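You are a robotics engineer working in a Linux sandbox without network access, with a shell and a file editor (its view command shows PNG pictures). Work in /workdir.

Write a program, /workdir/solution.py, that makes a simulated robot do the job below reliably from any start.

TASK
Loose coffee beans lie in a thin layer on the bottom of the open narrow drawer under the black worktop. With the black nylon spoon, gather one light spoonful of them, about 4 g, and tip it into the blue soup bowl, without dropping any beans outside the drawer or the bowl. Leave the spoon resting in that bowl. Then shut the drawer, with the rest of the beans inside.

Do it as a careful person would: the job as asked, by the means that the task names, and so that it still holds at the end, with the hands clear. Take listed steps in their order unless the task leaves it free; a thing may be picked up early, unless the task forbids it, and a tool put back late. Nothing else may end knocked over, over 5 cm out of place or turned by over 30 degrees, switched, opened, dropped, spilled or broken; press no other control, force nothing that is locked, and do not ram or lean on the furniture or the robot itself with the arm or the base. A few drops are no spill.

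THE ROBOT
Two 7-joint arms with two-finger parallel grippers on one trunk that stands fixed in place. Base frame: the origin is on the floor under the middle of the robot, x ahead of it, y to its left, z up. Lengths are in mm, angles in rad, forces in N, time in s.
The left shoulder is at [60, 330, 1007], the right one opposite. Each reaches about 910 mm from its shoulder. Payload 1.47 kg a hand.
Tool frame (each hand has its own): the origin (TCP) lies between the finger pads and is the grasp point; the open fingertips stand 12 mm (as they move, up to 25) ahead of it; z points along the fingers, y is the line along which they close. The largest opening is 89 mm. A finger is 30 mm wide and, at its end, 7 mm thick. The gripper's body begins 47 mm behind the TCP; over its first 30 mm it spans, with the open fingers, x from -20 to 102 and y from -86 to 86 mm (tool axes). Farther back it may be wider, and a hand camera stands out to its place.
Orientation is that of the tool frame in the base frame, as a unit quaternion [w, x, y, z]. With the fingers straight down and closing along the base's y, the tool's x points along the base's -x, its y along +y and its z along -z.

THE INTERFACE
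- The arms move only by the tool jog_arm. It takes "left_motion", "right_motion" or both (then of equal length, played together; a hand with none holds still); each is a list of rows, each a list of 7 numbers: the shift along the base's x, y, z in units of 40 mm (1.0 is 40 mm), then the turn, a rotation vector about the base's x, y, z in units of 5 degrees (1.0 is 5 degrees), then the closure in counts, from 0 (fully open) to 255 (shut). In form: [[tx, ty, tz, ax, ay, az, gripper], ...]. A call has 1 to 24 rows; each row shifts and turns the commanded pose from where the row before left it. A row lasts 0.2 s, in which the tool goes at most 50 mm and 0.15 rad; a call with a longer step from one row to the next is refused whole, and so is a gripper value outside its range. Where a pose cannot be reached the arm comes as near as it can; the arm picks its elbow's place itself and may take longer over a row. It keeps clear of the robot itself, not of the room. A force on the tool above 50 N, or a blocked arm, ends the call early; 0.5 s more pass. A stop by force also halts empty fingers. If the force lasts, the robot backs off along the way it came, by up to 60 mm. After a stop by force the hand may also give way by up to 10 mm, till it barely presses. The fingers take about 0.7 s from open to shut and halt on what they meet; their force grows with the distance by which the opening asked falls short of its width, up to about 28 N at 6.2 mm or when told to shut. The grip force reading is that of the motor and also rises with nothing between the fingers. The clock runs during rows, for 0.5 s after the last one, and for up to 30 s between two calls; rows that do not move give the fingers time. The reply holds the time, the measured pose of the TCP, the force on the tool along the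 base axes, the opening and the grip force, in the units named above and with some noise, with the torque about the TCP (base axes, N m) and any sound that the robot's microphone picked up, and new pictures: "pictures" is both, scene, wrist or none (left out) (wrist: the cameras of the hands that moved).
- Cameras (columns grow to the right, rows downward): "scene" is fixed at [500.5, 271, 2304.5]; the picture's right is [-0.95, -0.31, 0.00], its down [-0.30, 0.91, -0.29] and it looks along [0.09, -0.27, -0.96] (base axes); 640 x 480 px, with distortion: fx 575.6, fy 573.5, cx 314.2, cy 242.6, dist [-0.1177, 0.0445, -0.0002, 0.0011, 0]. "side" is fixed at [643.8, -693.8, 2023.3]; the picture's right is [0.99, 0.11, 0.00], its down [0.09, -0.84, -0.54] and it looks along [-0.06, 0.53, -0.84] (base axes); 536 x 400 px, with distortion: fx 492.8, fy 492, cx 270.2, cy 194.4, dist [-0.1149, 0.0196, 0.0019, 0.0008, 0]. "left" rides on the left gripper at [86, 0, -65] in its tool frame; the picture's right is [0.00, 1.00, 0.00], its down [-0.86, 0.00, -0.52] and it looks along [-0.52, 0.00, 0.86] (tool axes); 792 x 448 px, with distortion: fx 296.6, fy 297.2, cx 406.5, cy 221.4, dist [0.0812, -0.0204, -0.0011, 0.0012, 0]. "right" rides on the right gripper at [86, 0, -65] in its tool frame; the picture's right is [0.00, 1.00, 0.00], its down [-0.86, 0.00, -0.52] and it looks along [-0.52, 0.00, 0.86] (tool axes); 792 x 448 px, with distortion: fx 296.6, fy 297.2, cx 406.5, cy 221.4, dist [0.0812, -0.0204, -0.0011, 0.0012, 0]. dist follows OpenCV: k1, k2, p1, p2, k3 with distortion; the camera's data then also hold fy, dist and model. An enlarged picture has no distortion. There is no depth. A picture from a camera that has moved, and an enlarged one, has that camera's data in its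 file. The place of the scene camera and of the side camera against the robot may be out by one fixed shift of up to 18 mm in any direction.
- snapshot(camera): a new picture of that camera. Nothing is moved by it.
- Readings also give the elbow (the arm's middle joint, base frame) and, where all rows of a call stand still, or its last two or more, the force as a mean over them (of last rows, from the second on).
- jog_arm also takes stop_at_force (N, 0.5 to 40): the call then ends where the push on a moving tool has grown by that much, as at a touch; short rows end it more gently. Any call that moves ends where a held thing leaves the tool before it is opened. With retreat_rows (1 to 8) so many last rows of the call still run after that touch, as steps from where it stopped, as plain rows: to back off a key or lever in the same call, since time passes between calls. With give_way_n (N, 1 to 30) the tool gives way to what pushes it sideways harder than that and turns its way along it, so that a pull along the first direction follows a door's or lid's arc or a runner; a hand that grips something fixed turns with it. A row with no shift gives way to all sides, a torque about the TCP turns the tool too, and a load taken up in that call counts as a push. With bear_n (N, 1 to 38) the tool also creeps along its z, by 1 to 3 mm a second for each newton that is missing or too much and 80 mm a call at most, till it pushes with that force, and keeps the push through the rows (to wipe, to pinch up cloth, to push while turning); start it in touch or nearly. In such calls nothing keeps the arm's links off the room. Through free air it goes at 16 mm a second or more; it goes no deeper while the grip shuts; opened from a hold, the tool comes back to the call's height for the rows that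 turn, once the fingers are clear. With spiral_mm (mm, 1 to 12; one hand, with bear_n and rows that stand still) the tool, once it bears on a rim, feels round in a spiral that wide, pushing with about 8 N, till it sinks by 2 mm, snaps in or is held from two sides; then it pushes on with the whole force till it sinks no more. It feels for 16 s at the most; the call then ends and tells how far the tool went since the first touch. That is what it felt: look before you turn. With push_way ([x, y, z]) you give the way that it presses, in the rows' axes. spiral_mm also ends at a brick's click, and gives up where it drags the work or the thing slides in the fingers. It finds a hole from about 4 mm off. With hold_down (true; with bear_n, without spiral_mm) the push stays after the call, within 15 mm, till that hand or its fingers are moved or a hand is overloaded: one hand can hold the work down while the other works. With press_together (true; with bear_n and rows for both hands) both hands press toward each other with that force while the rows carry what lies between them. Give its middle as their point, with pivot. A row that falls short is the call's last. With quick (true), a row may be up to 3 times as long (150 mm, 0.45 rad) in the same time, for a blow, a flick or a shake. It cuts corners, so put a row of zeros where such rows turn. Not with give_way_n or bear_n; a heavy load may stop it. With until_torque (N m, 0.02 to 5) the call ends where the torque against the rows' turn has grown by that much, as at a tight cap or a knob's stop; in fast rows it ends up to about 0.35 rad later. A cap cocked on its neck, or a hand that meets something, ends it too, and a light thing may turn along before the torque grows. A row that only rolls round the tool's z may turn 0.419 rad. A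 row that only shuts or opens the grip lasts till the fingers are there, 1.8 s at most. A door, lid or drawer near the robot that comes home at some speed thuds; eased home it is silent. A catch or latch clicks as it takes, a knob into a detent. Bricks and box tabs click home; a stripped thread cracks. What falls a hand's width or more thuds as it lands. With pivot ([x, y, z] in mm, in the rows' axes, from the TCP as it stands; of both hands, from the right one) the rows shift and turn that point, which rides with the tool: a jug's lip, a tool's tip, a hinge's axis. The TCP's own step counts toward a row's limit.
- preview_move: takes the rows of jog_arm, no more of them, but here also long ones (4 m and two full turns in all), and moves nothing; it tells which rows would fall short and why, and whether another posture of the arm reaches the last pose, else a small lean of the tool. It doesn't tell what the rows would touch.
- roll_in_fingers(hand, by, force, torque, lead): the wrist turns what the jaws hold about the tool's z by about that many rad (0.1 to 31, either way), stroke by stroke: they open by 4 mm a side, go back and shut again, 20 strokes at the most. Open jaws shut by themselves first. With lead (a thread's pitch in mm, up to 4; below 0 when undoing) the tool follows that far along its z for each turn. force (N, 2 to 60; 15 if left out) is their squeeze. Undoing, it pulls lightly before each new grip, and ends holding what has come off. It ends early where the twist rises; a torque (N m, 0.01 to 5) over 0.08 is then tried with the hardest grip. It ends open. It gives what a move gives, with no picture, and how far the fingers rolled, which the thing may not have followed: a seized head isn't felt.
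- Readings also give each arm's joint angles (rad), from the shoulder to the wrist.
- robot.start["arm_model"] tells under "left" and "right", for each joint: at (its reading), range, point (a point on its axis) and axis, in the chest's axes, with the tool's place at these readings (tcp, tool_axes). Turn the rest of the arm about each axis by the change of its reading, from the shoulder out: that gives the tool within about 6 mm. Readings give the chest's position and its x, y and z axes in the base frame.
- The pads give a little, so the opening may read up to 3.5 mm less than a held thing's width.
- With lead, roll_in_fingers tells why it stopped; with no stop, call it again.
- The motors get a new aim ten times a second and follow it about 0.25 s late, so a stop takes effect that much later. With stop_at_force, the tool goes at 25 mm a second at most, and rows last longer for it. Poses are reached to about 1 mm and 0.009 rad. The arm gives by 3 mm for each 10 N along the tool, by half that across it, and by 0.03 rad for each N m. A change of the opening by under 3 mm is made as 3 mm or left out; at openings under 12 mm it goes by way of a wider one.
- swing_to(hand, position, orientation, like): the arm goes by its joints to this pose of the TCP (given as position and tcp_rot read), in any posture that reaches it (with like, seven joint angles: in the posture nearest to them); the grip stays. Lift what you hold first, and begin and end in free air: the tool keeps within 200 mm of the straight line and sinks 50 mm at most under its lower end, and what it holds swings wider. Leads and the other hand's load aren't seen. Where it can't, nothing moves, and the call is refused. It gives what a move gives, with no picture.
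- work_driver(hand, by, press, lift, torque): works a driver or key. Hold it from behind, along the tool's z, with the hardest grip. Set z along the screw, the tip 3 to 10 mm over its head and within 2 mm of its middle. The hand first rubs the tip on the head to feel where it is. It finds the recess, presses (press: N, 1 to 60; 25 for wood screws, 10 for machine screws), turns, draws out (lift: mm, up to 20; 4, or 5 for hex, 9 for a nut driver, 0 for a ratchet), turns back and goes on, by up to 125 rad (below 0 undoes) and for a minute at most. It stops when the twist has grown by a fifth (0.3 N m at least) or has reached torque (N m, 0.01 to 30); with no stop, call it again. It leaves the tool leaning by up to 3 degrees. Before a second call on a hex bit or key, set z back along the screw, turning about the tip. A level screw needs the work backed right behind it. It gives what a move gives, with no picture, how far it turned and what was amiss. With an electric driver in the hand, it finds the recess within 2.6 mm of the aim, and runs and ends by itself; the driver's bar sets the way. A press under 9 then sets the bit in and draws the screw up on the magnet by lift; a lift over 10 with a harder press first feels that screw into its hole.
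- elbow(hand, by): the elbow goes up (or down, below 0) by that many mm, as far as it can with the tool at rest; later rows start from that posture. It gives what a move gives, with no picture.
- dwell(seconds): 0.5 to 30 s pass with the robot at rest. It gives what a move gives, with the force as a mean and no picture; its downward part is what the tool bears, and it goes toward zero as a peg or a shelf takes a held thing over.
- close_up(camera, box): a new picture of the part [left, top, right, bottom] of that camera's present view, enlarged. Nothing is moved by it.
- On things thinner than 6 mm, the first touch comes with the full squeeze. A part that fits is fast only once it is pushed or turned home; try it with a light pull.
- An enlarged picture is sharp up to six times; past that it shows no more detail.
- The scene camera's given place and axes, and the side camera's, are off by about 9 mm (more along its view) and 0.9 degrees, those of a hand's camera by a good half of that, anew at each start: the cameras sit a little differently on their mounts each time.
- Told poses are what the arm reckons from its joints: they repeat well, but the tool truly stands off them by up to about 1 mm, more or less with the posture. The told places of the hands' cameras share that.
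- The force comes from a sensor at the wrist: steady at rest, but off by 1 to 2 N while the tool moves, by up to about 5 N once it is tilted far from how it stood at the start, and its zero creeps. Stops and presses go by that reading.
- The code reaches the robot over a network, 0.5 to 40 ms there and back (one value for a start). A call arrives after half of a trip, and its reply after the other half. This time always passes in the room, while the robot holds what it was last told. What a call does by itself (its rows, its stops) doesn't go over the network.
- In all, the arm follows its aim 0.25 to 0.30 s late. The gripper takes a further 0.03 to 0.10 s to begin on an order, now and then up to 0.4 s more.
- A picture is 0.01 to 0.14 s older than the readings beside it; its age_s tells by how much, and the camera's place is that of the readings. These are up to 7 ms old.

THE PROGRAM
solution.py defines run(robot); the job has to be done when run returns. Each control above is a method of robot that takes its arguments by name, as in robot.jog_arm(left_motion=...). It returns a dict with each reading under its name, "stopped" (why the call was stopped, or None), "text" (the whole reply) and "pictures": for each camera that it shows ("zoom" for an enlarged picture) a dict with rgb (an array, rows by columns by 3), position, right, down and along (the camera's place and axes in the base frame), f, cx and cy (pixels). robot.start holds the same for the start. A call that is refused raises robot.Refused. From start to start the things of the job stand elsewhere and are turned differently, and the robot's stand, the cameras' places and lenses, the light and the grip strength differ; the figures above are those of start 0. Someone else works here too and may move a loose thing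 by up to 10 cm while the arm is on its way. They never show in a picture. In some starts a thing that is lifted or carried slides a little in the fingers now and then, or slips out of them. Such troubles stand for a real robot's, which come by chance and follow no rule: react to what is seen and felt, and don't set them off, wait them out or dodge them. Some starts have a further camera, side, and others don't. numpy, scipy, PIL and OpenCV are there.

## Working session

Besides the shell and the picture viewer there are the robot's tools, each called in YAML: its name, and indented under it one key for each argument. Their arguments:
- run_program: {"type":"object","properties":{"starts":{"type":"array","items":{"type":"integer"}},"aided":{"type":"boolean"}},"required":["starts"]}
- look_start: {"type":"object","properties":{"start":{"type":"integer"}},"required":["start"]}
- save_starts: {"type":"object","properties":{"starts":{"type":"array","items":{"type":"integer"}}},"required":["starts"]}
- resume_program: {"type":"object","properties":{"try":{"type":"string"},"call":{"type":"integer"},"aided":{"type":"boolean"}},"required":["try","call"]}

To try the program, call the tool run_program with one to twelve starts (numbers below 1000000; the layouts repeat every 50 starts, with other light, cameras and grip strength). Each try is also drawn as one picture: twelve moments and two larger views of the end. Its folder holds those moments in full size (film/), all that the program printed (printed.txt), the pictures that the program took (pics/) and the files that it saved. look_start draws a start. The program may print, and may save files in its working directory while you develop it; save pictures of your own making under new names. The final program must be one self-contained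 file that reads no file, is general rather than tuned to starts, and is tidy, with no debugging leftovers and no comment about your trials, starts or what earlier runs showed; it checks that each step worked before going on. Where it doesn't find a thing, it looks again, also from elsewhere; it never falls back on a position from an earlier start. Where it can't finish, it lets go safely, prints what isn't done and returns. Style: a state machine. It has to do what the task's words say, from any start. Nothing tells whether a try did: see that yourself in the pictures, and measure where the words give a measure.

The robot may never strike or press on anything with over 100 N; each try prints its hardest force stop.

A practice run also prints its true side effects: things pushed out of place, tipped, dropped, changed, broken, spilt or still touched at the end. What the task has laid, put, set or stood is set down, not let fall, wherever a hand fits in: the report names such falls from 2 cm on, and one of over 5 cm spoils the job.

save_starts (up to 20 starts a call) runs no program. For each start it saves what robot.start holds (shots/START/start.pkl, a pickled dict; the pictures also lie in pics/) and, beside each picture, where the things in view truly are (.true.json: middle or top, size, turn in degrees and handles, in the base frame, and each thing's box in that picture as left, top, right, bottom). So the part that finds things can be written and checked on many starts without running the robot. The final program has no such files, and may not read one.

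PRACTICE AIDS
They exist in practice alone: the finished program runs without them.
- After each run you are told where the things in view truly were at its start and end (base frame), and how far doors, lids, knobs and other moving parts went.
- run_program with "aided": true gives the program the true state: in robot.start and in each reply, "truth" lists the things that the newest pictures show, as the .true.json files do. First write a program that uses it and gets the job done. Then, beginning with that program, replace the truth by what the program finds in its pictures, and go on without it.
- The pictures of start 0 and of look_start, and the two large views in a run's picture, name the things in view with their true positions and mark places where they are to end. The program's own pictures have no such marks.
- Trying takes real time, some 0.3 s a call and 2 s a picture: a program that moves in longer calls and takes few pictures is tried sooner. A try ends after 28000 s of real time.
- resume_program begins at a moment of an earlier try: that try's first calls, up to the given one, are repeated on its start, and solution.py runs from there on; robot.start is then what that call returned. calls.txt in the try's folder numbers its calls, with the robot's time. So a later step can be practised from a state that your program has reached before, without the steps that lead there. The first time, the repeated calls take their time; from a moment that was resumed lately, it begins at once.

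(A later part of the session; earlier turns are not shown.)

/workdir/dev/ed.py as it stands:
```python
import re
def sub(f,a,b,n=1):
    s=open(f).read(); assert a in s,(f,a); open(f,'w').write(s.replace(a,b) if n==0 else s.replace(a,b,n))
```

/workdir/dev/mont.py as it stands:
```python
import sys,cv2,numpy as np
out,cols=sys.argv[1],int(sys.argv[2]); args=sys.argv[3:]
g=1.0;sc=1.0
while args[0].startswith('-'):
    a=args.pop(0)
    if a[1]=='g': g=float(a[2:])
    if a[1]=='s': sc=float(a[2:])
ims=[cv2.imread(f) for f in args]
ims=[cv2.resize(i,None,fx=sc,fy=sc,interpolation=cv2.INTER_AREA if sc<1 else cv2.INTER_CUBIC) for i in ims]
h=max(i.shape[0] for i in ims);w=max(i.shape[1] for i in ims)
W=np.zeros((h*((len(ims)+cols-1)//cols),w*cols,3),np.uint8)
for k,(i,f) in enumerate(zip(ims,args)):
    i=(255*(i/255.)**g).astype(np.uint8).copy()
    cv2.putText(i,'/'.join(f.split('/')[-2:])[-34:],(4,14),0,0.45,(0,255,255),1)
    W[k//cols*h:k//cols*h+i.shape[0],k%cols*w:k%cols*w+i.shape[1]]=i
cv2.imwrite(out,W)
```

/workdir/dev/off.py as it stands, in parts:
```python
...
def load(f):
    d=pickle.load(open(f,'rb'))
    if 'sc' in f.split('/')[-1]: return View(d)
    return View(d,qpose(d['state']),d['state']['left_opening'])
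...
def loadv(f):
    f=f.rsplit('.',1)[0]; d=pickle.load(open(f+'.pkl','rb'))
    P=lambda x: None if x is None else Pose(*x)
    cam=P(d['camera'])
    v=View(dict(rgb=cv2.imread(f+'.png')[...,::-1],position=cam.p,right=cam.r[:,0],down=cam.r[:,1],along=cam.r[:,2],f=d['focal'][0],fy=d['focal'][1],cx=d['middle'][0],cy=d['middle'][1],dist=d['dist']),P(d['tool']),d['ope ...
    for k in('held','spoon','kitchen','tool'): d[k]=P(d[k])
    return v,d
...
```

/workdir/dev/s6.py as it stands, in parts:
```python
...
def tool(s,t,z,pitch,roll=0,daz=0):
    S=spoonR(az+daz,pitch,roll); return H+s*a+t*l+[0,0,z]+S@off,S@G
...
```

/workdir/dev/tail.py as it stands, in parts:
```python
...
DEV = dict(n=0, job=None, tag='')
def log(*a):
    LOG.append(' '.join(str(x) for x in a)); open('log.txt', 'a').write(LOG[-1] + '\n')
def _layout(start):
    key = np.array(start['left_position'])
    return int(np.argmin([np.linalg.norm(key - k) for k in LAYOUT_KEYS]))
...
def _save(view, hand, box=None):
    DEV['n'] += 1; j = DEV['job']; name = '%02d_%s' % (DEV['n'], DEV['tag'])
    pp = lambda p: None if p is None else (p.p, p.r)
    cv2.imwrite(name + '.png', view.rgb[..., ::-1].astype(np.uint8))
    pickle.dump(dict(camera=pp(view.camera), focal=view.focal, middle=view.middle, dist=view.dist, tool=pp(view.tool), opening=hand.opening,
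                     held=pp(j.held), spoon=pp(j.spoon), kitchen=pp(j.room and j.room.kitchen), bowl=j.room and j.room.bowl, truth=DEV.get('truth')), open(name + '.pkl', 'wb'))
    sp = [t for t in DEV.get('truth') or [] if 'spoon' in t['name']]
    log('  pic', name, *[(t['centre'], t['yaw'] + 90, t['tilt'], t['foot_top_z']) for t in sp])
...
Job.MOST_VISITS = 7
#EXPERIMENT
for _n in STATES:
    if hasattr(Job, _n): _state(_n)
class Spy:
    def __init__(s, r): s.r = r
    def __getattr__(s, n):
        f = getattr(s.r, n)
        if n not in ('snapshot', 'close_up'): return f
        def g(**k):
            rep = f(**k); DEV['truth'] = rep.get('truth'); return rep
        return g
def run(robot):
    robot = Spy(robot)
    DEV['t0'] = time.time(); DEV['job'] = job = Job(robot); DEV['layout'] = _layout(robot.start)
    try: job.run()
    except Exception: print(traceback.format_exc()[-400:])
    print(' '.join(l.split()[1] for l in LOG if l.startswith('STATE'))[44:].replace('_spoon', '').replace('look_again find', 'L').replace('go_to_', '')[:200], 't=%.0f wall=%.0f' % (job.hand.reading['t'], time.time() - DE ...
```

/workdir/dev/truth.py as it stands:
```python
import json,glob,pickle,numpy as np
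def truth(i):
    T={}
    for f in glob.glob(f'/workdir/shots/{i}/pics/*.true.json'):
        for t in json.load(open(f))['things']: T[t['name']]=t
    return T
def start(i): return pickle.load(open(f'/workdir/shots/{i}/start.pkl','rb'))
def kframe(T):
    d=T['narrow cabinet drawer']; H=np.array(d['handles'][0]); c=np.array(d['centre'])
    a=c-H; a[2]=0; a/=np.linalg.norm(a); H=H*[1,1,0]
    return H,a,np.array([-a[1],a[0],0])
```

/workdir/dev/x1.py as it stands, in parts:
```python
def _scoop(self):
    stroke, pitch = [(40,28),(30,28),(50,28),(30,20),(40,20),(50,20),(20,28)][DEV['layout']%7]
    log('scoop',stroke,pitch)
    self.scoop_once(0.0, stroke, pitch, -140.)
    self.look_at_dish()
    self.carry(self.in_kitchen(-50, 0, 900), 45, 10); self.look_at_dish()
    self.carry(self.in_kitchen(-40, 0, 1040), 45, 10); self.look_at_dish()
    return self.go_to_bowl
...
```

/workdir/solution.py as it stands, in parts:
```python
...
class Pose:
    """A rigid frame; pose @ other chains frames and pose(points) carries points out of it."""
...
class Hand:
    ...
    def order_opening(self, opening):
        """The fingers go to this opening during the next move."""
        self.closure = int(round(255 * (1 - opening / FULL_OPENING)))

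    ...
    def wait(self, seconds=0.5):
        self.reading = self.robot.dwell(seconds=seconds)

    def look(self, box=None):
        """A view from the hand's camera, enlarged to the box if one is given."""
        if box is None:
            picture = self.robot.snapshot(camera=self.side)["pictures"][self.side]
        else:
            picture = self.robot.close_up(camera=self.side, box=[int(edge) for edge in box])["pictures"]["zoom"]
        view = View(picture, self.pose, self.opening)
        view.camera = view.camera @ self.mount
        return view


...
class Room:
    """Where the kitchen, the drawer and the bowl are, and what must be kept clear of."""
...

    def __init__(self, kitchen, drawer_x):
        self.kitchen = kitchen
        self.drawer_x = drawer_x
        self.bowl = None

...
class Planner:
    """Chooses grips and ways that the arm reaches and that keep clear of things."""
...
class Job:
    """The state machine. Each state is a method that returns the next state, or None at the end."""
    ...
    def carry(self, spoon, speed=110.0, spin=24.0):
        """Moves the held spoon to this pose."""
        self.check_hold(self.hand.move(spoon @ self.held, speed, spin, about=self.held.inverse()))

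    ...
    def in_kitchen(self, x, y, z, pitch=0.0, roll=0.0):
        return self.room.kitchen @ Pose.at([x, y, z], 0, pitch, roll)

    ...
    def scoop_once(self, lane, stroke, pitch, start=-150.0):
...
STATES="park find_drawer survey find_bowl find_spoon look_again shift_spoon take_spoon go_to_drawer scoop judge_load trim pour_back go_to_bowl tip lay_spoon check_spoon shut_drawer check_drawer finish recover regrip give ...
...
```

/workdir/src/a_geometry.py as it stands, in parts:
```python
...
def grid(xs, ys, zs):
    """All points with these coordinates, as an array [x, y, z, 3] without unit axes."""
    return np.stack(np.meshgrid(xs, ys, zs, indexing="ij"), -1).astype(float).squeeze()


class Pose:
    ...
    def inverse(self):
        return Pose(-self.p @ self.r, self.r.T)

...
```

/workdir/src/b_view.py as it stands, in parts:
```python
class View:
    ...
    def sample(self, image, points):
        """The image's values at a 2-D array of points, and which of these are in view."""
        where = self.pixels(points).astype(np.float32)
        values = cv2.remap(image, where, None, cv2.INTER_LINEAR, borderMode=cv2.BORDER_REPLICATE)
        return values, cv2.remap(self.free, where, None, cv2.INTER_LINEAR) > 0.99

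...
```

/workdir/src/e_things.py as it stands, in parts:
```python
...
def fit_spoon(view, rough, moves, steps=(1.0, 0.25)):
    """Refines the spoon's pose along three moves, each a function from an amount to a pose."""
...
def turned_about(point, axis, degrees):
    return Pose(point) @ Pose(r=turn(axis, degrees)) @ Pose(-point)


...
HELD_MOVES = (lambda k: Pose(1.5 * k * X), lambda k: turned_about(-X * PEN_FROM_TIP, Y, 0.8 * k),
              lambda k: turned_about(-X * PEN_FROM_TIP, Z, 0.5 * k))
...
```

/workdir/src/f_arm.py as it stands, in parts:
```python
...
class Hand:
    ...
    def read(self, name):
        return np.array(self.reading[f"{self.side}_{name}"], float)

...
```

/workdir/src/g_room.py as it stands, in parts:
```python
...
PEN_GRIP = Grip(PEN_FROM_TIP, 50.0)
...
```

```bash
cd /workdir && R=runs/016_start4 && ls $R/*.png | xargs -n1 basename | tr '\n' ' '; python3 dev/mont.py /tmp/m.png 3 -g0.7 -s0.6 $R/09*.png $R/12*.png $R/18*.png $R/21*.png $R/25*.png $R/29*.png; sed -n '/08_shift/,/10_look/p' $R/log.txt | sed 's/the force on.*got//' | cut -c1-150; grep -h -E "mount|shut " runs/016_start*/log.txt | tr '\n' ';' | cut -c1-2000
```

```text
01_find_drawer.png 02_survey.png 03_survey.png 04_survey.png 05_shift_spoon.png 06_shift_spoon.png 07_look_again.png 08_shift_spoon.png 09_shift_spoon.png 10_look_again.png 11_shift_spoon.png 12_shift_spoon.png 13_look_again.png 14_shift_spoon.png 15_shift_spoon.png 16_look_again.png 17_shift_spoon.png 18_shift_spoon.png 19_look_again.png 20_shift_spoon.png 21_shift_spoon.png 22_look_again.png 23_take_spoon.png 24_take_spoon.png 25_take_spoon.png 26_scoop.png 27_scoop.png 28_scoop.png 29_scoop.png 30_go_to_bowl.png 31_go_to_bowl.png 32_tip.png 33_tip.png 34_lay_spoon.png 35_lay_spoon.png 36_lay_spoon.png film.png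   pic 08_shift_spoon ([819.0, 319.0, 919.0], 248.0, 0, [915.0, 923.0])
  fit 0.87 0.87 [781.5 226.3 923. ] -111.4
  bowl None
  pic 09_shift_spoon ([819.0, 319.0, 919.0], 248.0, 0, [915.0, 923.0])
  fit 0.86 0.95 [781.6 225.5 923. ] -111.6
  bowl None
  follow: stopped in row 14 (left hand):  [] err [ 0.6 -0.2  4.3] F [-0.2 -0.2  1.5] open 58.0
  shut 0.0 [-0.9  0.1  5.7] corner z 920.4
STATE look_again t=96 wall=348
  pic 10_look_again ([844.0, 329.0, 919.0], 256.0, 0, [915.0, 923.0])
  mount [ 2.4 -4.1 -9.8] [0.18, 0.1, 0.3];  shut 11.7 [-0.2  0.1  0.2] corner z 916.4;  shut 12.8 [-0.1  0.4  0.2] corner z 915.7;  mount [ 3.9 -0.   1.4] [0.21, -0.15, -0.41];  shut 11.2 [-0.2 -0.1  0. ] corner z 916.5;  shut 12.7 [-1.4  0.   0.5] corner z 915.8;  mount [2.2 2.7 5.2] [-0.21, 0.12, 0.02];  shut 14.0 [ 0.3 -0.5  2.9] corner z 919.0;  shut 11.5 [ 0.  -0.4  0.4] corner z 917.0;  shut 12.9 [ 0.5  0.  -0.5] corner z 916.2;  mount [ 1.  -1.7  1.2] [-0.37, -0.32, 0.08];  shut 12.4 [ 0.1  0.1 -0.2] corner z 916.1;  shut 12.7 [-1.4 -1.  -0.1] corner z 915.6;  mount [-0.3  5.7 -8.7] [-0.1, 0.17, 0.2];  shut 9.9 [ 0.2 -0.1  0.3] corner z 916.5;  shut 12.7 [0.1 0.1 0.4] corner z 915.8;  mount [  0.6   1.9 -12.4] [-0.3, -0.48, -0.43];  shut 12.7 [ 2.6 -1.4 -0.8] corner z 916.0;  mount [ 0.5  2.6 21. ] [-0.41, 0.44, -0.07];  shut 9.9 [0.2 0.4 0.2] corner z 915.6;  shut 0.0 [-0.9  0.1  5.7] corner z 920.4;  shut 0.0 [-2.  -0.3  5.4] corner z 920.2;  shut 0.0 [-1.   0.4  6.1] corner z 920.3;  shut 16.1 [-0.4  0.   3.4] corner z 918.5;  shut 12.9 [-0.5 -0.3  0.1] corner z 916.1;  mount [7.2 2.6 3.5] [0.69, -0.2, -0.23];  shut 12.7 [-0.1  4.2 -1.1] corner z 914.6;  mount [ 3.6  0.7 -2.4] [0.16, 0.61, -0.21];  shut 12.9 [0.4 0.3 0.1] corner z 916.6;  mount [ 5.3 -1.6 -5.5] [-0.11, -0.06, -0.12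];  shut 12.8 [0.2 0.  0.3] corner z 917.1;  shut 12.8 [-0.6  0.   0.2] corner z 917.0;
```

View /tmp/m.png

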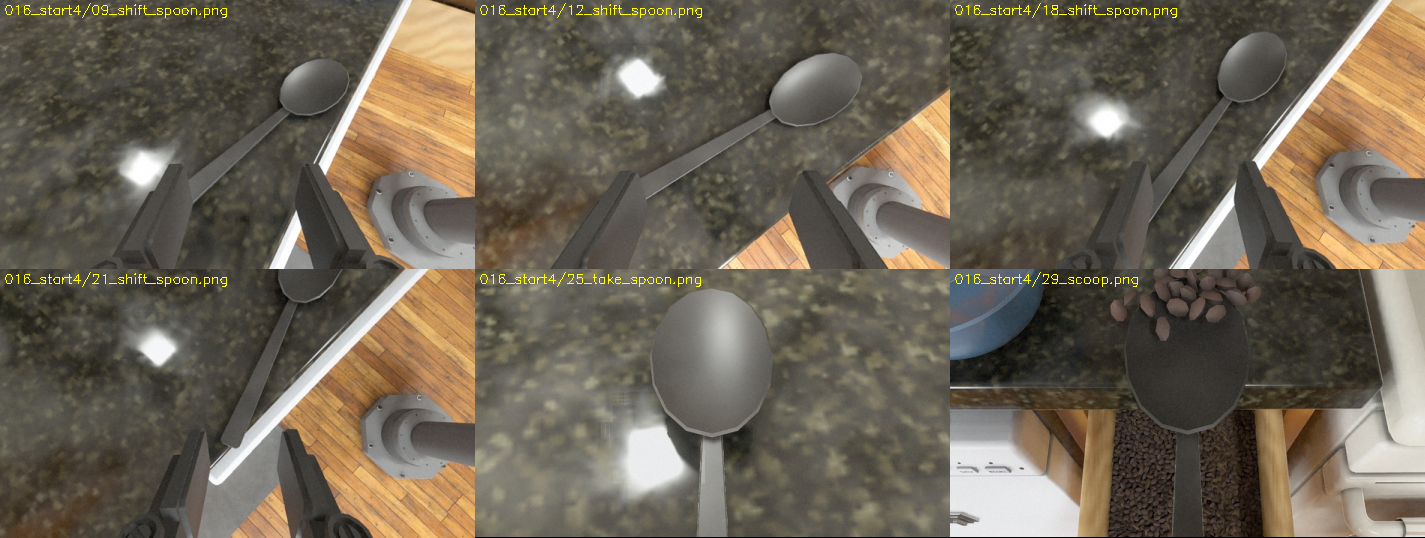

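```bash
cd /workdir && cat > /tmp/b.py <<'E'
exec(open('dev/off.py').read())
cols=[]
for s in (0,2,3,6,8,12,13):
    R=f'runs/016_start{s}'
    fs=sorted(glob.glob(R+'/*_scoop.pkl'))
    held=loadv(fs[1])[1]['held']
    ims=[]
    for f in fs[-2:]+sorted(glob.glob(R+'/*_tip.pkl'))[:1]:
        v,d=loadv(f); sp=v.tool@held.inverse(); S=2.6
        pts=sp(grid(np.arange(32,-45,-1/S),np.arange(42,-42,-1/S),[0]))
        im,_=v.sample(v.rgb,pts); ims.append((255*(im[...,::-1]/255)**0.7).astype(np.uint8))
        if f==fs[-1]:
            L=np.log(cv2.GaussianBlur(im,(0,0),1.5)+8); g=np.log(np.median(v.sample(v.rgb,sp(grid(np.arange(-68,-50),np.arange(-10,10),[0])))[0].reshape(-1,3),0)+8)
            print(s,np.exp(g)-8)
            c=(L-g)[...,0]-(L-g)[...,1]
            ims.append(cv2.applyColorMap(np.clip(c*400+100,0,255).astype(np.uint8),cv2.COLORMAP_JET))
    cols.append(np.vstack(ims))
cv2.imwrite('/tmp/m.png',np.hstack(cols))
E
python3 /tmp/b.py
```

```text
0 [34.56 32.2  27.76]
2 [32.75 30.44 26.32]
3 [31.96 30.05 25.94]
6 [41.19 39.35 35.37]
8 [28.95 28.95 25.83]
12 [35.56 34.74 30.4 ]
13 [34.9  32.8  29.01]
```

View /tmp/m.png

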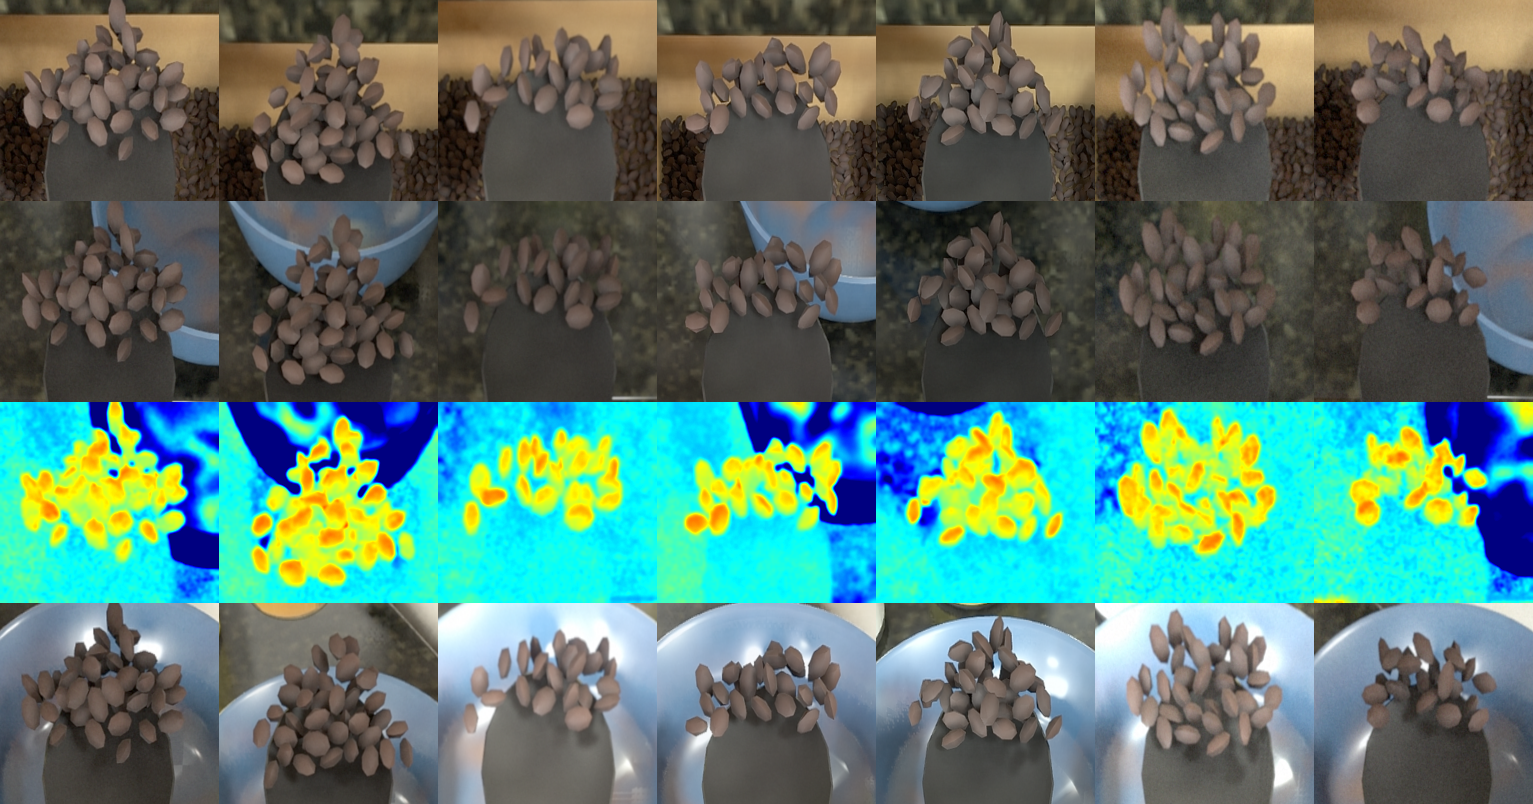

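save_starts:
  starts: [53,106,1009,250011]

```text
shots/53: start.pkl, pics/000_scene.true.json, pics/000_right.true.json, pics/000_left.true.json, pics/000_side.true.json
shots/106: start.pkl, pics/000_scene.true.json, pics/000_right.true.json, pics/000_left.true.json, pics/000_side.true.json
shots/1009: start.pkl, pics/000_scene.true.json, pics/000_right.true.json, pics/000_left.true.json, pics/000_side.true.json
shots/250011: start.pkl, pics/000_scene.true.json, pics/000_right.true.json, pics/000_left.true.json, pics/000_side.true.json
```

```bash
cd /workdir && cat > /tmp/b.py <<'E'
import pickle
for i in (3,53,106,1009,250011):
    s=pickle.load(open(f'shots/{i}/start.pkl','rb')); print(i,[(k,p['rgb'].shape[:2],round(p['f']),round(p['cy'])) for k,p in s['pictures'].items()], s['pictures']['scene']['position'])
E
python3 /tmp/b.py
cat > dev/build.py <<'E'
"""build.py                      final
   build.py exp.py|-             dev
   build.py exp.py|- RUN PIC STATE   dev, resuming just before picture PIC of RUN in that state"""
import sys,glob,pickle,re,base64,os
src=''.join(open(f).read() for f in sorted(glob.glob('/workdir/src/[a-z]_*.py')))
if len(sys.argv)>1:
    keys=[pickle.load(open(f'/workdir/shots/{i}/start.pkl','rb'))['left_position'] for i in range(20)]
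    tail=open('/workdir/dev/tail.py').read()
    exp=open(sys.argv[1]).read() if sys.argv[1]!='-' else ''
    resume=None
    if len(sys.argv)>2:
        R,n=sys.argv[2],int(sys.argv[3])
        d=pickle.load(open(glob.glob(f'{R}/{n:02d}_*.pkl')[0],'rb')); d.pop('truth')
        st=pickle.load(open(f'/workdir/shots/{int(R.split("start")[-1])%50}/start.pkl','rb'))
        for p in st['pictures'].values(): p.pop('rgb')
        st.pop('truth',None)
        if 'call' not in d:
            pics=[int(l.split()[0]) for l in open(R+'/calls.txt') if 'snapshot' in l or 'close_up' in l]
            d['call']=pics[n-1+len(pics)-len(glob.glob(R+'/[0-9]*.pkl'))]-1
            m=[float(x) for x in re.findall(r'-?\d+\.\d*',[l for l in open(R+'/log.txt') if 'mount' in l][0])]
            from scipy.spatial.transform import Rotation
            d['mount']=(m[:3],Rotation.from_rotvec(m[3:],degrees=True).as_matrix()); d['drawer_x']=-370.
        d['start']=st; d['state']=sys.argv[4]; resume=base64.b64encode(pickle.dumps(d)); print('resume at call',d['call'])
    src+=f'\nRESUME={resume}\nLAYOUT_KEYS={keys}\n'+tail.replace('#EXPERIMENT',exp)
    names=sorted(set(re.findall(r'(?:return|else|state =|visits =) self\.(\w+)\b(?![(.])',src))&set(re.findall(r'def (\w+)\(self',src))-{'carried'})
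    src=src.replace('in STATES:',f'in {names}:')
open('/workdir/solution.py','w').write(src); compile(src,'s','exec'); print(len(src.splitlines()),'lines')
exec(src,{})
E
cat > /tmp/a.py <<'E'
exec(open('dev/ed.py').read())
f='dev/tail.py'
sub(f,"held=pp(j.held),","call=DEV['moved'], mount=pp(hand.mount), drawer_x=j.room and j.room.drawer_x, note=DEV.get('note'), held=pp(j.held),")
s=open(f).read(); i=s.index('class Spy'); j=s.index("    except Exception: print")
s=s[:i]+'''class Spy:
    def __init__(s, r): s.r = r
    def __getattr__(s, n):
        f = getattr(s.r, n)
        if n in ('start', 'Refused'): return f
        def g(**k):
            DEV['calls'] += 1; rep = f(**k)
            if n in ('snapshot', 'close_up'): DEV['truth'] = rep.get('truth')
            elif n != 'preview_move': DEV['moved'] = DEV['calls']
            return rep
        return g
def run(robot):
    robot = Spy(robot); DEV.update(calls=0, moved=0, t0=time.time())
    if RESUME:
        import base64
        d = pickle.loads(base64.b64decode(RESUME)); DEV['layout'] = _layout(d['start'])
        robot.start = {**d['start'], **robot.start, 'pictures': d['start']['pictures']}
        DEV['job'] = job = Job(robot); P = lambda x: x and Pose(*x)
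        job.room = Room(P(d['kitchen']), d['drawer_x']); job.room.bowl = d['bowl']; job.planner = Planner(job.arm, job.room)
        job.held, job.spoon, job.hand.mount = P(d['held']), P(d['spoon']), P(d['mount'])
        job.hand.order_opening(0 if job.held else d['opening']); job.park = getattr(job, d['state']); DEV['calls'] = DEV['moved'] = d['call']
    else:
        DEV['job'] = job = Job(robot); DEV['layout'] = _layout(robot.start)
    try: job.run()
'''+s[j:]
s=s.replace("[44:].replace","[0 if RESUME else 44:].replace")
open(f,'w').write(s)
E
python3 /tmp/a.py
cat > dev/x2.py <<'E'
def _pic(self):
    p=self.robot.start["pictures"]["left"]; half=0.62*p["f"]
    return self.hand.look([p["cx"]-half,0,p["cx"]+half,p["cy"]+0.1*p["f"]])
def _weigh(self):
    self.hand.wait(3.); log('weigh',self.hand.reading['left_contact_force'],self.hand.reading['left_torque'])
def _scoop(self):
    self.carry(self.in_kitchen(-120, 0, 850, 10))
    self.carry(self.in_kitchen(-40, 0, 886), 45, 10); _weigh(self)
    self.carry(self.in_kitchen(-120, 0, 850, 10))
    self.scoop_once(0.0, 30, 28, -140.)
    self.carry(self.in_kitchen(-40, 0, 886), 45, 10); _pic(self); _weigh(self)
    self.carry(self.in_kitchen(-10, 0, 886), 25, 10); _pic(self)
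    self.carry(self.in_kitchen(-2, 0, 886), 15, 10); _pic(self)
    self.carry(self.in_kitchen(-40, 0, 886), 25, 10); _pic(self)
    self.carry(self.in_kitchen(-2, 0, 886,-12), 25, 10); _pic(self)
    self.carry(self.in_kitchen(-40, 0, 886), 25, 10); _pic(self)
    self.carry(self.in_kitchen(-40, 0, 1040), 45, 10); _pic(self)
    return None
Job.scoop=_scoop
E
sed -i 's/886,-12)/886,-4)/' dev/x2.py; python3 dev/build.py dev/x2.py runs/016_start6 8 scoop
```

```text
3 [('scene', (480, 640), 559, 243), ('right', (448, 792), 297, 221), ('left', (448, 792), 297, 221), ('side', (400, 536), 493, 194)] [ 482.7  351.9 2016.4]
53 [('scene', (480, 640), 576, 243), ('right', (448, 792), 297, 221), ('left', (448, 792), 297, 221), ('side', (400, 536), 493, 194)] [ 451.4  171.4 2016.5]
106 [('scene', (480, 640), 566, 243), ('right', (448, 792), 297, 221), ('left', (448, 792), 297, 221), ('side', (400, 536), 493, 194)] [ 491.1  359.3 1963. ]
1009 [('scene', (480, 640), 520, 243), ('right', (448, 792), 297, 221), ('left', (448, 792), 297, 221), ('side', (400, 536), 394, 194)] [ 568.2   30.7 1972.4]
250011 [('scene', (480, 640), 426, 243), ('right', (448, 792), 297, 221), ('left', (448, 792), 297, 221), ('side', (400, 536), 413, 194)] [ 214.  -102.7 1800.4]
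resume at call 35
1278 lines
```

resume_program:
  try: "016_start6"
  call: 35
  aided: true

```text
start 6: the program ran to its end; ended at 111 s after 23 calls; force stops 0; side effects: spilled 4 ml or g; pan spoon is still touched; something was spilt; picture: runs/018_start6/film.png
truly, at the start (base frame, mm): nylon spoon middle [781.0, 243.0, 919.0], turned -42.0 degrees; narrow cabinet drawer middle [427.0, -95.0, 767.0], slid to 420.0 (shut 0.0, open 430.0); soup bowl middle [757.0, -125.0, 943.0], turned 139.0 degrees
truly, at the end (base frame, mm): nylon spoon middle [491.0, -88.0, 1036.0], turned -85.0 degrees; narrow cabinet drawer middle [427.0, -95.0, 767.0], slid to 420.0 (shut 0.0, open 430.0); soup bowl middle [757.0, -125.0, 943.0], turned 139.0 degrees; dishwasher start button middle [584.0, 129.0, 805.0], slid to -0.0 (shut 0.0, open 2.0); dishwasher dry button middle [581.0, 163.0, 805.0], slid to -0.0 (shut 0.0, open 2.0); dishwasher cycle button middle [579.0, 193.0, 812.0], slid to -0.0 (shut 0.0, open 2.0); front left burner knob middle [610.0, -421.0, 842.0], turned to 0.0 degrees (shut 0.0, open 200.0)
truly, parts that move: narrow cabinet drawer slides from 0 (shut) to 430 (open) mm: 420 at the start, 420 to 420 on the way, 420 at the end; dishwasher cycle button slides from 0 (shut) to 2 (open) mm: -0 at the start, -0 to -0 on the way, -0 at the end; dishwasher dry button slides from 0 (shut) to 2 (open) mm: -0 at the start, -0 to -0 on the way, -0 at the end; dishwasher start button slides from 0 (shut) to 2 (open) mm: -0 at the start, -0 to -0 on the way, -0 at the end; front left burner knob turns from 0 (shut) to 200 (open) degrees: 0 at the start, 0 to 0 on the way, 0 at the end; foil box lid turns from 0 (shut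) to 130 (open) degrees: 58 at the start, 58 to 58 on the way, 58 at the end; sign slider slides from 0 (shut) to 88 (open) mm: -0 at the start, -0 to -0 on the way, -0 at the end; back left burner knob turns from 0 (shut) to 200 (open) degrees: 0 at the start, 0 to 0 on the way, 0 at the end
scoop t=112 wall=176
```

```bash
cd /workdir && cat > dev/seq.py <<'E'
exec(open('dev/off.py').read())
cols=int(sys.argv[1]); S=float(sys.argv[2]); ims=[]
for f in sys.argv[3:]:
    v,d=loadv(f)
    if v.focal[0]<400 or d['held'] is None: continue
    sp=v.tool@d['held'].inverse()
    im,_=v.sample(v.rgb,sp(grid(np.arange(32,-80,-1/S),np.arange(42,-42,-1/S),[0]))); im=(255*(im[...,::-1]/255)**0.65).astype(np.uint8).copy()
    cv2.putText(im,f.split('start')[-1].split('_')[0]+' '+str(d.get('note') or ''),(2,12),0,0.42,(0,255,255)); ims.append(im)
while len(ims)%cols: ims.append(0*ims[0])
cv2.imwrite('/tmp/m.png',np.vstack([np.hstack(ims[i:i+cols]) for i in range(0,len(ims),cols)]))
E
python3 dev/seq.py 7 2.6 runs/018_start6/0*.pkl; grep -E "weigh|follow" runs/018_start6/log.txt
```

```text
weigh [0.1, 0.0, -0.3] [-0.01, 0.0, 0.03]
weigh [0.3, 0.0, -0.7] [-0.02, -0.02, 0.02]
```

View /tmp/m.png

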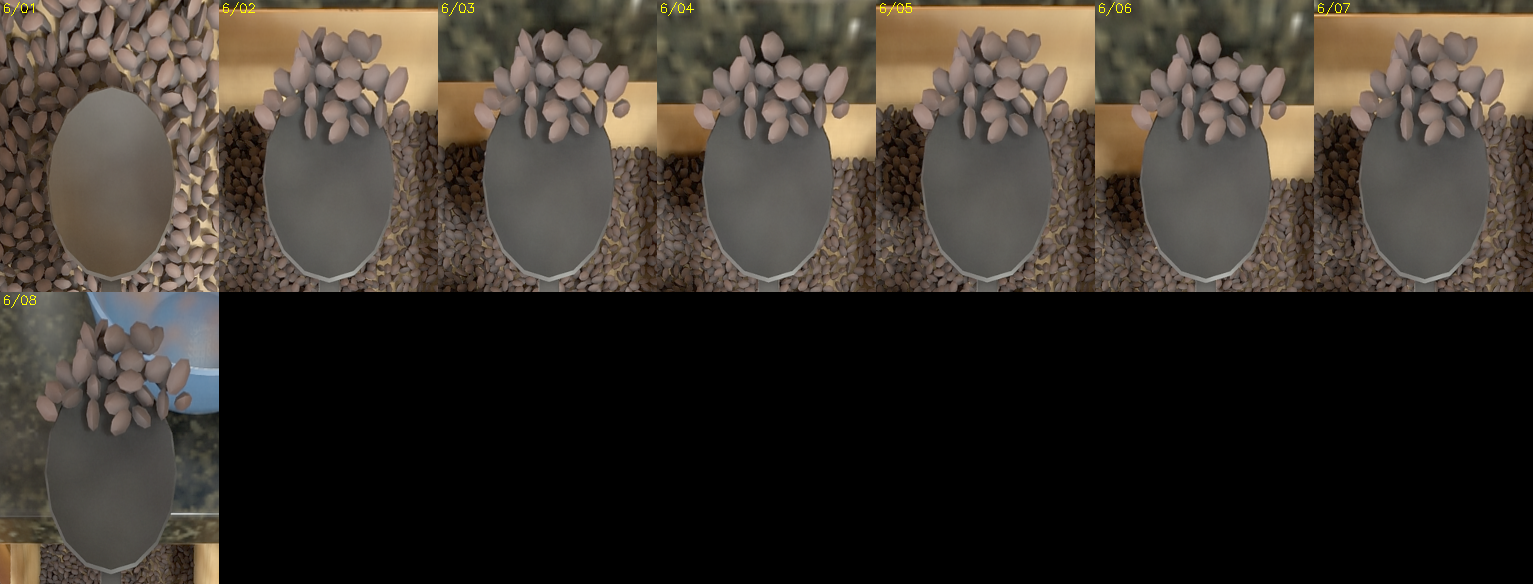

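```bash
cd /workdir && for r in 006 007 008 009; do echo "== $r"; sed -n '/^def run/,$p' runs/${r}_start6/solution.py | cut -c1-190; done; ls runs/00[6789]_start6 | tr '\n' ' '
```

```text
== 006
def run(robot):
    D=Dev(robot); D.grip['left']=255; D.cmd['left']=tool(280,0,765,30)
    t0=time.time()
    def show(n):
        D.zoom('left',ZB,n); t=things(D.last).get('nylon spoon'); print(n,t['centre'],t['tilt'],t['foot_top_z'])
    D.move('left',*tool(260,0,750,30),step=8)
    D.move('left',*tool(290,0,734,30),step=5); show('g1')
    D.move('left',*tool(330,0,734,30),step=8); show('g2')
    D.move('left',*tool(370,0,734,30),step=8); show('g3')
    D.path('left',[tool(370+2*k,0,734+max(0,k-4)*0.7,30-2*k) for k in range(1,11)]); show('g4')
    D.path('left',[tool(390,0,738+3*k,10-1*k) for k in range(1,11)]); show('g5')
    D.move('left',*tool(380,0,840,0),step=8); show('g6')
    print('wall',time.time()-t0)
== 007
def run(robot):
    D=Dev(robot); D.grip['left']=255; D.cmd['left']=tool(380,0,840,0)
    t0=time.time()
    def show(n):
        D.zoom('left',ZB,n); t=things(D.last).get('nylon spoon'); print(n,t['centre'],t['tilt'],t['foot_top_z'])
    D.move('left',*tool(370,0,880,-15),step=6,ang=0.03); show('h1')
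    D.path('left',[tool(370+6*(-1)**k,0,880,-15) for k in range(10)]+[tool(370,0,880,-15)]); show('h2')
    D.path('left',[tool(370+15*(-1)**k,0,880,-15) for k in range(10)]+[tool(370,0,880,-15)]); show('h3')
    D.move('left',*tool(370,0,880,-25),step=6,ang=0.03); show('h4')
    D.move('left',*tool(340,0,780,10),step=10,ang=0.05); show('h5')
    for i,p in enumerate((20,30,40,50)):
        D.move('left',*tool(340,0,770,p),step=10,ang=0.04); show(f'h{6+i}')
    print('wall',time.time()-t0)
== 008
def run(robot):
    D=Dev(robot); D.grip['left']=255; D.cmd['left']=tool(380,0,840,0)
    t0=time.time()
    def show(n):
        D.zoom('left',ZB,n); t=things(D.last).get('nylon spoon'); print(n,t['centre'],t['tilt'],t['foot_top_z'])
    def glide(A,B,n):
        A=np.array(A,float);B=np.array(B,float); D.path('left',[tool(*(A+(B-A)*u)) for u in ease(n)])
    show('i0')
    D.upd(robot.dwell(seconds=3)); show('i1')
    P=D.snap('side','side'); zoomat(D,'side',P,H+345*a+[0,0,840],80,'i2')
    glide((380,0,840,0),(370,0,1000,0),20); show('i3')
    glide((370,0,1000,0),(575,-57,1000,0),24); show('i4')
    glide((575,-57,1000,0),(570,-57,945,20),16); show('i5')
    glide((570,-57,945,20),(560,-57,940,35),10); show('i6')
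    glide((560,-57,940,35),(555,-57,940,45),10); show('i7')
    D.snap('left','full')
    zoomat(D,'side',P,[757,-125,930],80,'i8')
    print('wall',time.time()-t0)
== 009
def run(robot):
    D=Dev(robot); D.grip['left']=255; D.cmd['left']=tool(280,0,765,30)
    t0=time.time()
    def show(n):
        D.zoom('left',ZB,n); t=things(D.last).get('nylon spoon'); print(n,t['centre'],t['tilt'],t['foot_top_z'],round(time.time()-t0))
    def gl(A,B,n,e=True):
        A=np.array(A,float);B=np.array(B,float); return [tool(*(A+(B-A)*u)) for u in (ease(n) if e else np.arange(1,n+1)/n)]
    for k,(t,daz,L,pit) in enumerate([(50,14,20,25),(-50,-14,35,20),(0,0,30,15)]):
        s0=280; c,sn=np.cos(np.radians(daz)),np.sin(np.radians(daz))
        w=lambda d,z,p:(s0+d*c,t+(d-60)*sn,z,p,0,daz)
        D.move('left',*tool(*w(-15,765,pit)),step=20)
        zf=735+max(0,22-pit)*0.15
        D.path('left',gl(w(-15,765,pit),w(0,750,pit),2,False)+gl(w(0,750,pit),w(25,zf,pit),4,False)+gl(w(25,zf,pit),w(25+L,zf,pit),int(L/7),False)+gl(w(25+L,zf,pit),w(35+L,742,8),8,False))
        D.path('left',gl(w(35+L,742,8),w(35+L,810,-5),14)); show(f'j{k}a')
        D.path('left',gl(w(35+L,810,-5),w(35+L,850,-18),10)); show(f'j{k}b')
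        D.path('left',[tool(*w(35+L+2.5*(-1)**i,850,-18)) for i in range(8)]+[tool(*w(35+L,850,-18))]); show(f'j{k}c')
        if k<2:
            D.path('left',gl(w(35+L,850,-18),w(90,790,10),8)+gl(w(90,790,10),w(90,765,50),10)); 
            D.path('left',[tool(*w(90+8*(-1)**i,765,50)) for i in range(6)]);show(f'j{k}d')
    print('wall',time.time()-t0)
runs/006_start6: calls.txt film.png g1.pkl g1.png g2.pkl g2.png g3.pkl g3.png g4.pkl g4.png g5.pkl g5.png g6.pkl g6.png printed.txt solution.py  runs/007_start6: calls.txt film.png h1.pkl h1.png h2.pkl h2.png h3.pkl h3.png h4.pkl h4.png h5.pkl h5.png h6.pkl h6.png h7.pkl h7.png h8.pkl h8.png h9.pkl h9.png printed.txt solution.py  runs/008_start6: calls.txt film.png full.pkl full.png i0.pkl i0.png i1.pkl i1.png i2.pkl i2.png i3.pkl i3.png i4.pkl i4.png i5.pkl i5.png i6.pkl i6.png i7.pkl i7.png i8.pkl i8.png printed.txt side.pkl side.png solution.py  runs/009_start6: calls.txt film.png j0a.pkl j0a.png j0b.pkl j0b.png j0c.pkl j0c.png j0d.pkl j0d.png j1a.pkl j1a.png j1b.pkl j1b.png j1c.pkl j1c.png j1d.pkl j1d.png j2a.pkl j2a.png j2b.pkl j2b.png j2c.pkl j2c.png printed.txt solution.py 
```

```bash
cd /workdir && python3 -c "
import cv2,numpy as np
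fs=['006_start6/g6']+['007_start6/h%d'%i for i in range(1,10)]+['009_start6/j%d%s'%(k,c) for k in (0,1) for c in 'abcd']+['008_start6/i2','008_start6/i8']
ims=[]
for f in fs:
    im=cv2.imread('runs/'+f+'.png'); h,w=im.shape[:2]; im=im[:,w//2-int(h*.38):w//2+int(h*.38)]; im=cv2.resize(im,(156,205),interpolation=cv2.INTER_AREA); im=(255*(im/255)**.7).astype(np.uint8); cv2.putText(im,f[-3:],(2,12),0,.45,(0,255,255)); ims.append(im)
cv2.imwrite('/tmp/m.png',np.vstack([np.hstack(ims[:10]),np.hstack(ims[10:])]))"
```

```text
(no output)
```

View /tmp/m.png

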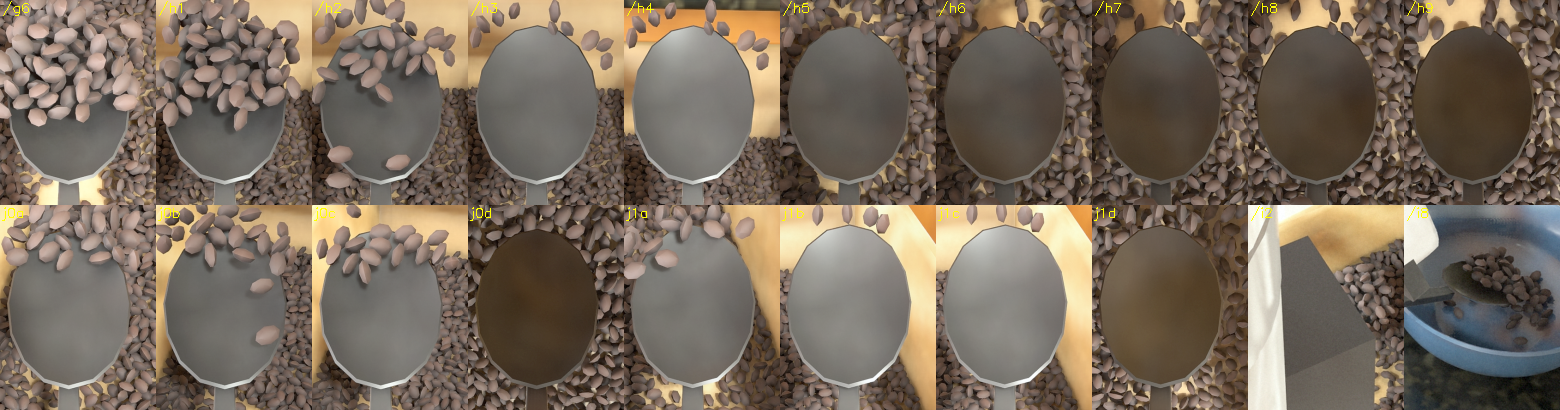

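```bash
cd /workdir && cat > dev/t8.py <<'E'
exec(open('dev/off.py').read())
def true_tip(v,d,nom):
    t=[t for t in d['truth'] or [] if 'spoon' in t['name']]
    if not t: return np.nan,np.nan
    t=t[0]; sp=v.tool@nom.inverse(); piv=nom.p*[1,0,0]+[10,0,-5]
    ang=np.linspace(0,2*np.pi,32)
    body=np.vstack([np.c_[-37.5+37.5*r*np.cos(ang),25*r*np.sin(ang),0*ang-8*(1-r*r)] for r in (0,.3,.6,.8,1)]+[[[-200,y,z] for y in(-8,8) for z in(-8,-4)]])
    best=[]
    for a in np.arange(-15,15,.1):
        P=sp@turned_about(piv,Y,a); z=P(body)[:,2]; tilt=np.degrees(np.arccos(P.r[2,2]))
        box=P(grid([-200,0],[-25,25],[-8,0]).reshape(-1,3))[:,2]
        best.append(((box.min()-t['foot_top_z'][0])**2+(box.max()-t['foot_top_z'][1])**2+(P([-100,0,-4])[2]-t['centre'][2])**2+(tilt-t['tilt'])**2,(sp.inverse()@P).p[2],P.inverse()(t['centre'])[0]+100))
    return min(best)[1:]
if __name__=='__main__':
  for R in sorted(glob.glob('runs/016_*')):
    print(R[-2:],end=' ')
    for f in sorted(glob.glob(R+'/*.pkl'))[:-1]:
        v,d=loadv(f)
        if v.focal[0]<400: continue
        nom=v.tool@PEN_GRIP.held.inverse()
        fit=fit_spoon(v,nom,(lambda k: Pose(0.3*k*Y),)+HELD_MOVES[1:],(1.0,0.25))
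        z,s=true_tip(v,d,PEN_GRIP.held)
        print('%4.1f/%4.1f(%.2f)'%(z,(nom.inverse()@fit.pose).p[2],fit.visible),end=' ')
    print('slide %.1f'%s)
E
python3 dev/t8.py
```

```text
t0  0.2/ 0.5(0.97) -0.7/-1.9(0.65)  2.6/ 1.9(0.52)  0.0/-0.5(0.59)  0.5/-1.4(0.62)  2.2/ 1.9(0.71)  1.4/ 1.0(0.73)  1.4/ 0.5(0.65) slide -1.2
t1  0.2/ 0.5(0.92)  0.0/ 0.0(0.70)  2.9/-0.5(0.49)  2.9/-0.5(0.51)  2.6/ 0.5(0.50)  2.4/ 1.9(0.60) -0.7/ 1.9(0.89)  1.9/ 1.9(0.68) slide 0.6
12  0.2/-0.5(0.93) -1.2/-2.4(0.74)  4.6/ 1.0(0.52)  4.3/ 2.4(0.62) -0.7/-1.9(0.47)  4.1/ 2.9(0.62)  3.6/ 3.4(0.81)  3.4/ 1.9(0.66) slide 0.4
13  0.0/-0.5(0.85) -0.2/-1.4(0.62)  1.9/ 0.5(0.45)  2.6/ 8.2(0.48)  2.2/ 7.7(0.46)  1.4/-2.9(0.64)  3.1/ 1.0(0.78)  1.4/ 0.0(0.65) slide -0.5
t2 -0.2/-0.5(0.95)  0.0/-1.0(0.69)  1.0/ 4.8(0.44)  0.7/-0.5(0.53)  0.5/ 8.2(0.47)  0.2/ 0.0(0.66)  1.9/-1.4(0.80)  0.0/-0.5(0.70) slide 0.4
t3 -0.5/-1.0(0.88) -0.7/-1.0(0.68)  6.2/ 6.7(0.59)  6.0/ 5.8(0.65)  6.0/ 5.8(0.49)  6.0/ 5.8(0.71)  6.7/ 5.8(0.84)  5.5/ 5.3(0.71) slide 0.9
t4 -0.5/-1.4(0.85) -0.5/-0.5(0.43)  5.0/ 4.8(0.47)  5.0/ 5.8(0.57)  5.3/ 4.8(0.48)  2.6/ 4.8(0.72)  4.8/ 5.3(0.82)  4.1/ 4.3(0.68) slide 0.8
t5  1.0/ 0.5(0.88) -0.2/-1.4(0.65)  4.3/ 1.0(0.40)  4.8/ 6.7(0.45)  9.1/ 7.7(0.40)  4.6/ 3.4(0.70)  1.4/ 4.3(0.86)  3.4/ 2.9(0.61) slide 1.1
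t6 -0.5/-1.4(0.89) -1.2/-2.4(0.46)  0.0/-1.0(0.38)  0.0/-1.9(0.47)  0.7/-1.0(0.46)  0.0/-1.4(0.75) -0.7/-1.0(0.84) -0.5/-3.4(0.71) slide 1.0
t8 -1.0/-1.4(0.95)  0.0/-2.4(0.53)  1.0/ 0.5(0.44)  1.2/ 0.5(0.43) -2.9/ 1.4(0.46)  0.7/-0.5(0.71) -1.2/-1.0(0.85)  1.2/-1.4(0.65) slide -1.3
```

```bash
cd /workdir && cat > /tmp/b.py <<'E'
exec(open('dev/off.py').read())
def tints(v,sp):
    rgb=cv2.GaussianBlur(v.rgb,(0,0),1.0)+6
    grey=np.median(v.sample(rgb,sp(grid(np.arange(-68,-48),np.arange(-10,11),[0])))[0],(0,1))
    t,seen=v.sample(np.log(rgb/grey).astype(np.float32),sp(grid(np.arange(34,-50,-.5),np.arange(42,-42,-.5),[0])))
    return t,seen
ims=[]
fl=[]
for s in (0,1,2,3,4,5,6,8,12,13):
    R=f'runs/016_start{s}'; fs=sorted(glob.glob(R+'/*_scoop.pkl')); fl.append((s,fs[0],fs[-1],sorted(glob.glob(R+'/*_tip.pkl'))[0]))
fl.append(('x',)+('runs/018_start6/08_scoop.pkl',)*3)
for s,f0,*ff in fl:
    held=loadv(f0)[1]['held']; col=[]; print(s,end=' ')
    for f in ff:
        v,d=loadv(f); t,seen=tints(v,v.tool@held.inverse())
        rg=t[...,0]-t[...,1]; gb=t[...,1]-t[...,2]
        c=cv2.GaussianBlur(np.clip(rg,-0.02,0.2),(0,0),1.2); m=(c>0.075)&seen
        print('A %4d %4d rg %.2f gb %.2f/%.2f/%.2f lum %.2f %.2f'%(m.sum()/4,((c>.1)&seen).sum()/4,np.median(rg[m]),*np.percentile(gb[m],[10,50,95]),*np.percentile(t[m][:,1],[50,98])),end=' | ')
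        col.append((m*255).astype(np.uint8))
    print(); ims.append(np.vstack(col))
cv2.imwrite('/tmp/m.png',cv2.resize(np.hstack(ims),None,fx=.8,fy=.8))
E
python3 /tmp/b.py
```

```text
0 A 1748 1498 rg 0.14 gb -0.03/0.00/0.09 lum 0.30 0.71 | A 1560 1357 rg 0.15 gb -0.04/-0.00/0.05 lum 0.17 0.52 | 
1 A 2230 1938 rg 0.15 gb -0.03/0.02/0.09 lum 0.26 0.67 | A 1784 1525 rg 0.15 gb -0.05/-0.01/0.04 lum 0.25 0.65 | 
2 A 2041 1814 rg 0.15 gb -0.01/0.02/0.08 lum 0.33 0.72 | A 1943 1736 rg 0.16 gb -0.01/0.03/0.65 lum 0.23 1.19 | 
3 A 1321 1142 rg 0.15 gb -0.04/0.00/0.26 lum 0.23 0.65 | A  927  758 rg 0.15 gb -0.07/-0.03/0.02 lum 0.22 0.73 | 
4 A 1349 1147 rg 0.15 gb -0.03/0.01/0.07 lum 0.32 0.70 | A 1080  834 rg 0.14 gb -0.03/-0.00/0.04 lum 0.32 0.70 | 
5 A 1815 1465 rg 0.14 gb -0.04/-0.01/0.05 lum 0.34 0.78 | A 1305 1118 rg 0.16 gb -0.01/0.02/0.07 lum 0.17 0.55 | 
6 A 1132  962 rg 0.14 gb -0.04/0.00/0.06 lum 0.29 0.71 | A  930  783 rg 0.15 gb -0.05/-0.02/0.03 lum 0.17 0.52 | 
8 A 1471 1320 rg 0.15 gb -0.02/0.01/0.06 lum 0.26 0.67 | A 1214 1064 rg 0.15 gb -0.03/-0.01/0.04 lum 0.25 0.56 | 
12 A 1825 1537 rg 0.14 gb -0.04/0.01/0.08 lum 0.27 0.65 | A 1491 1286 rg 0.15 gb -0.05/-0.01/0.04 lum 0.18 0.53 | 
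13 A 1205 1006 rg 0.15 gb -0.04/0.02/0.32 lum 0.28 0.87 | A  838  688 rg 0.16 gb -0.04/0.00/0.06 lum 0.27 0.81 | 
x A 1465 1275 rg 0.15 gb -0.04/0.00/0.06 lum 0.31 0.71 | A 1465 1275 rg 0.15 gb -0.04/0.00/0.06 lum 0.31 0.71 | 
```

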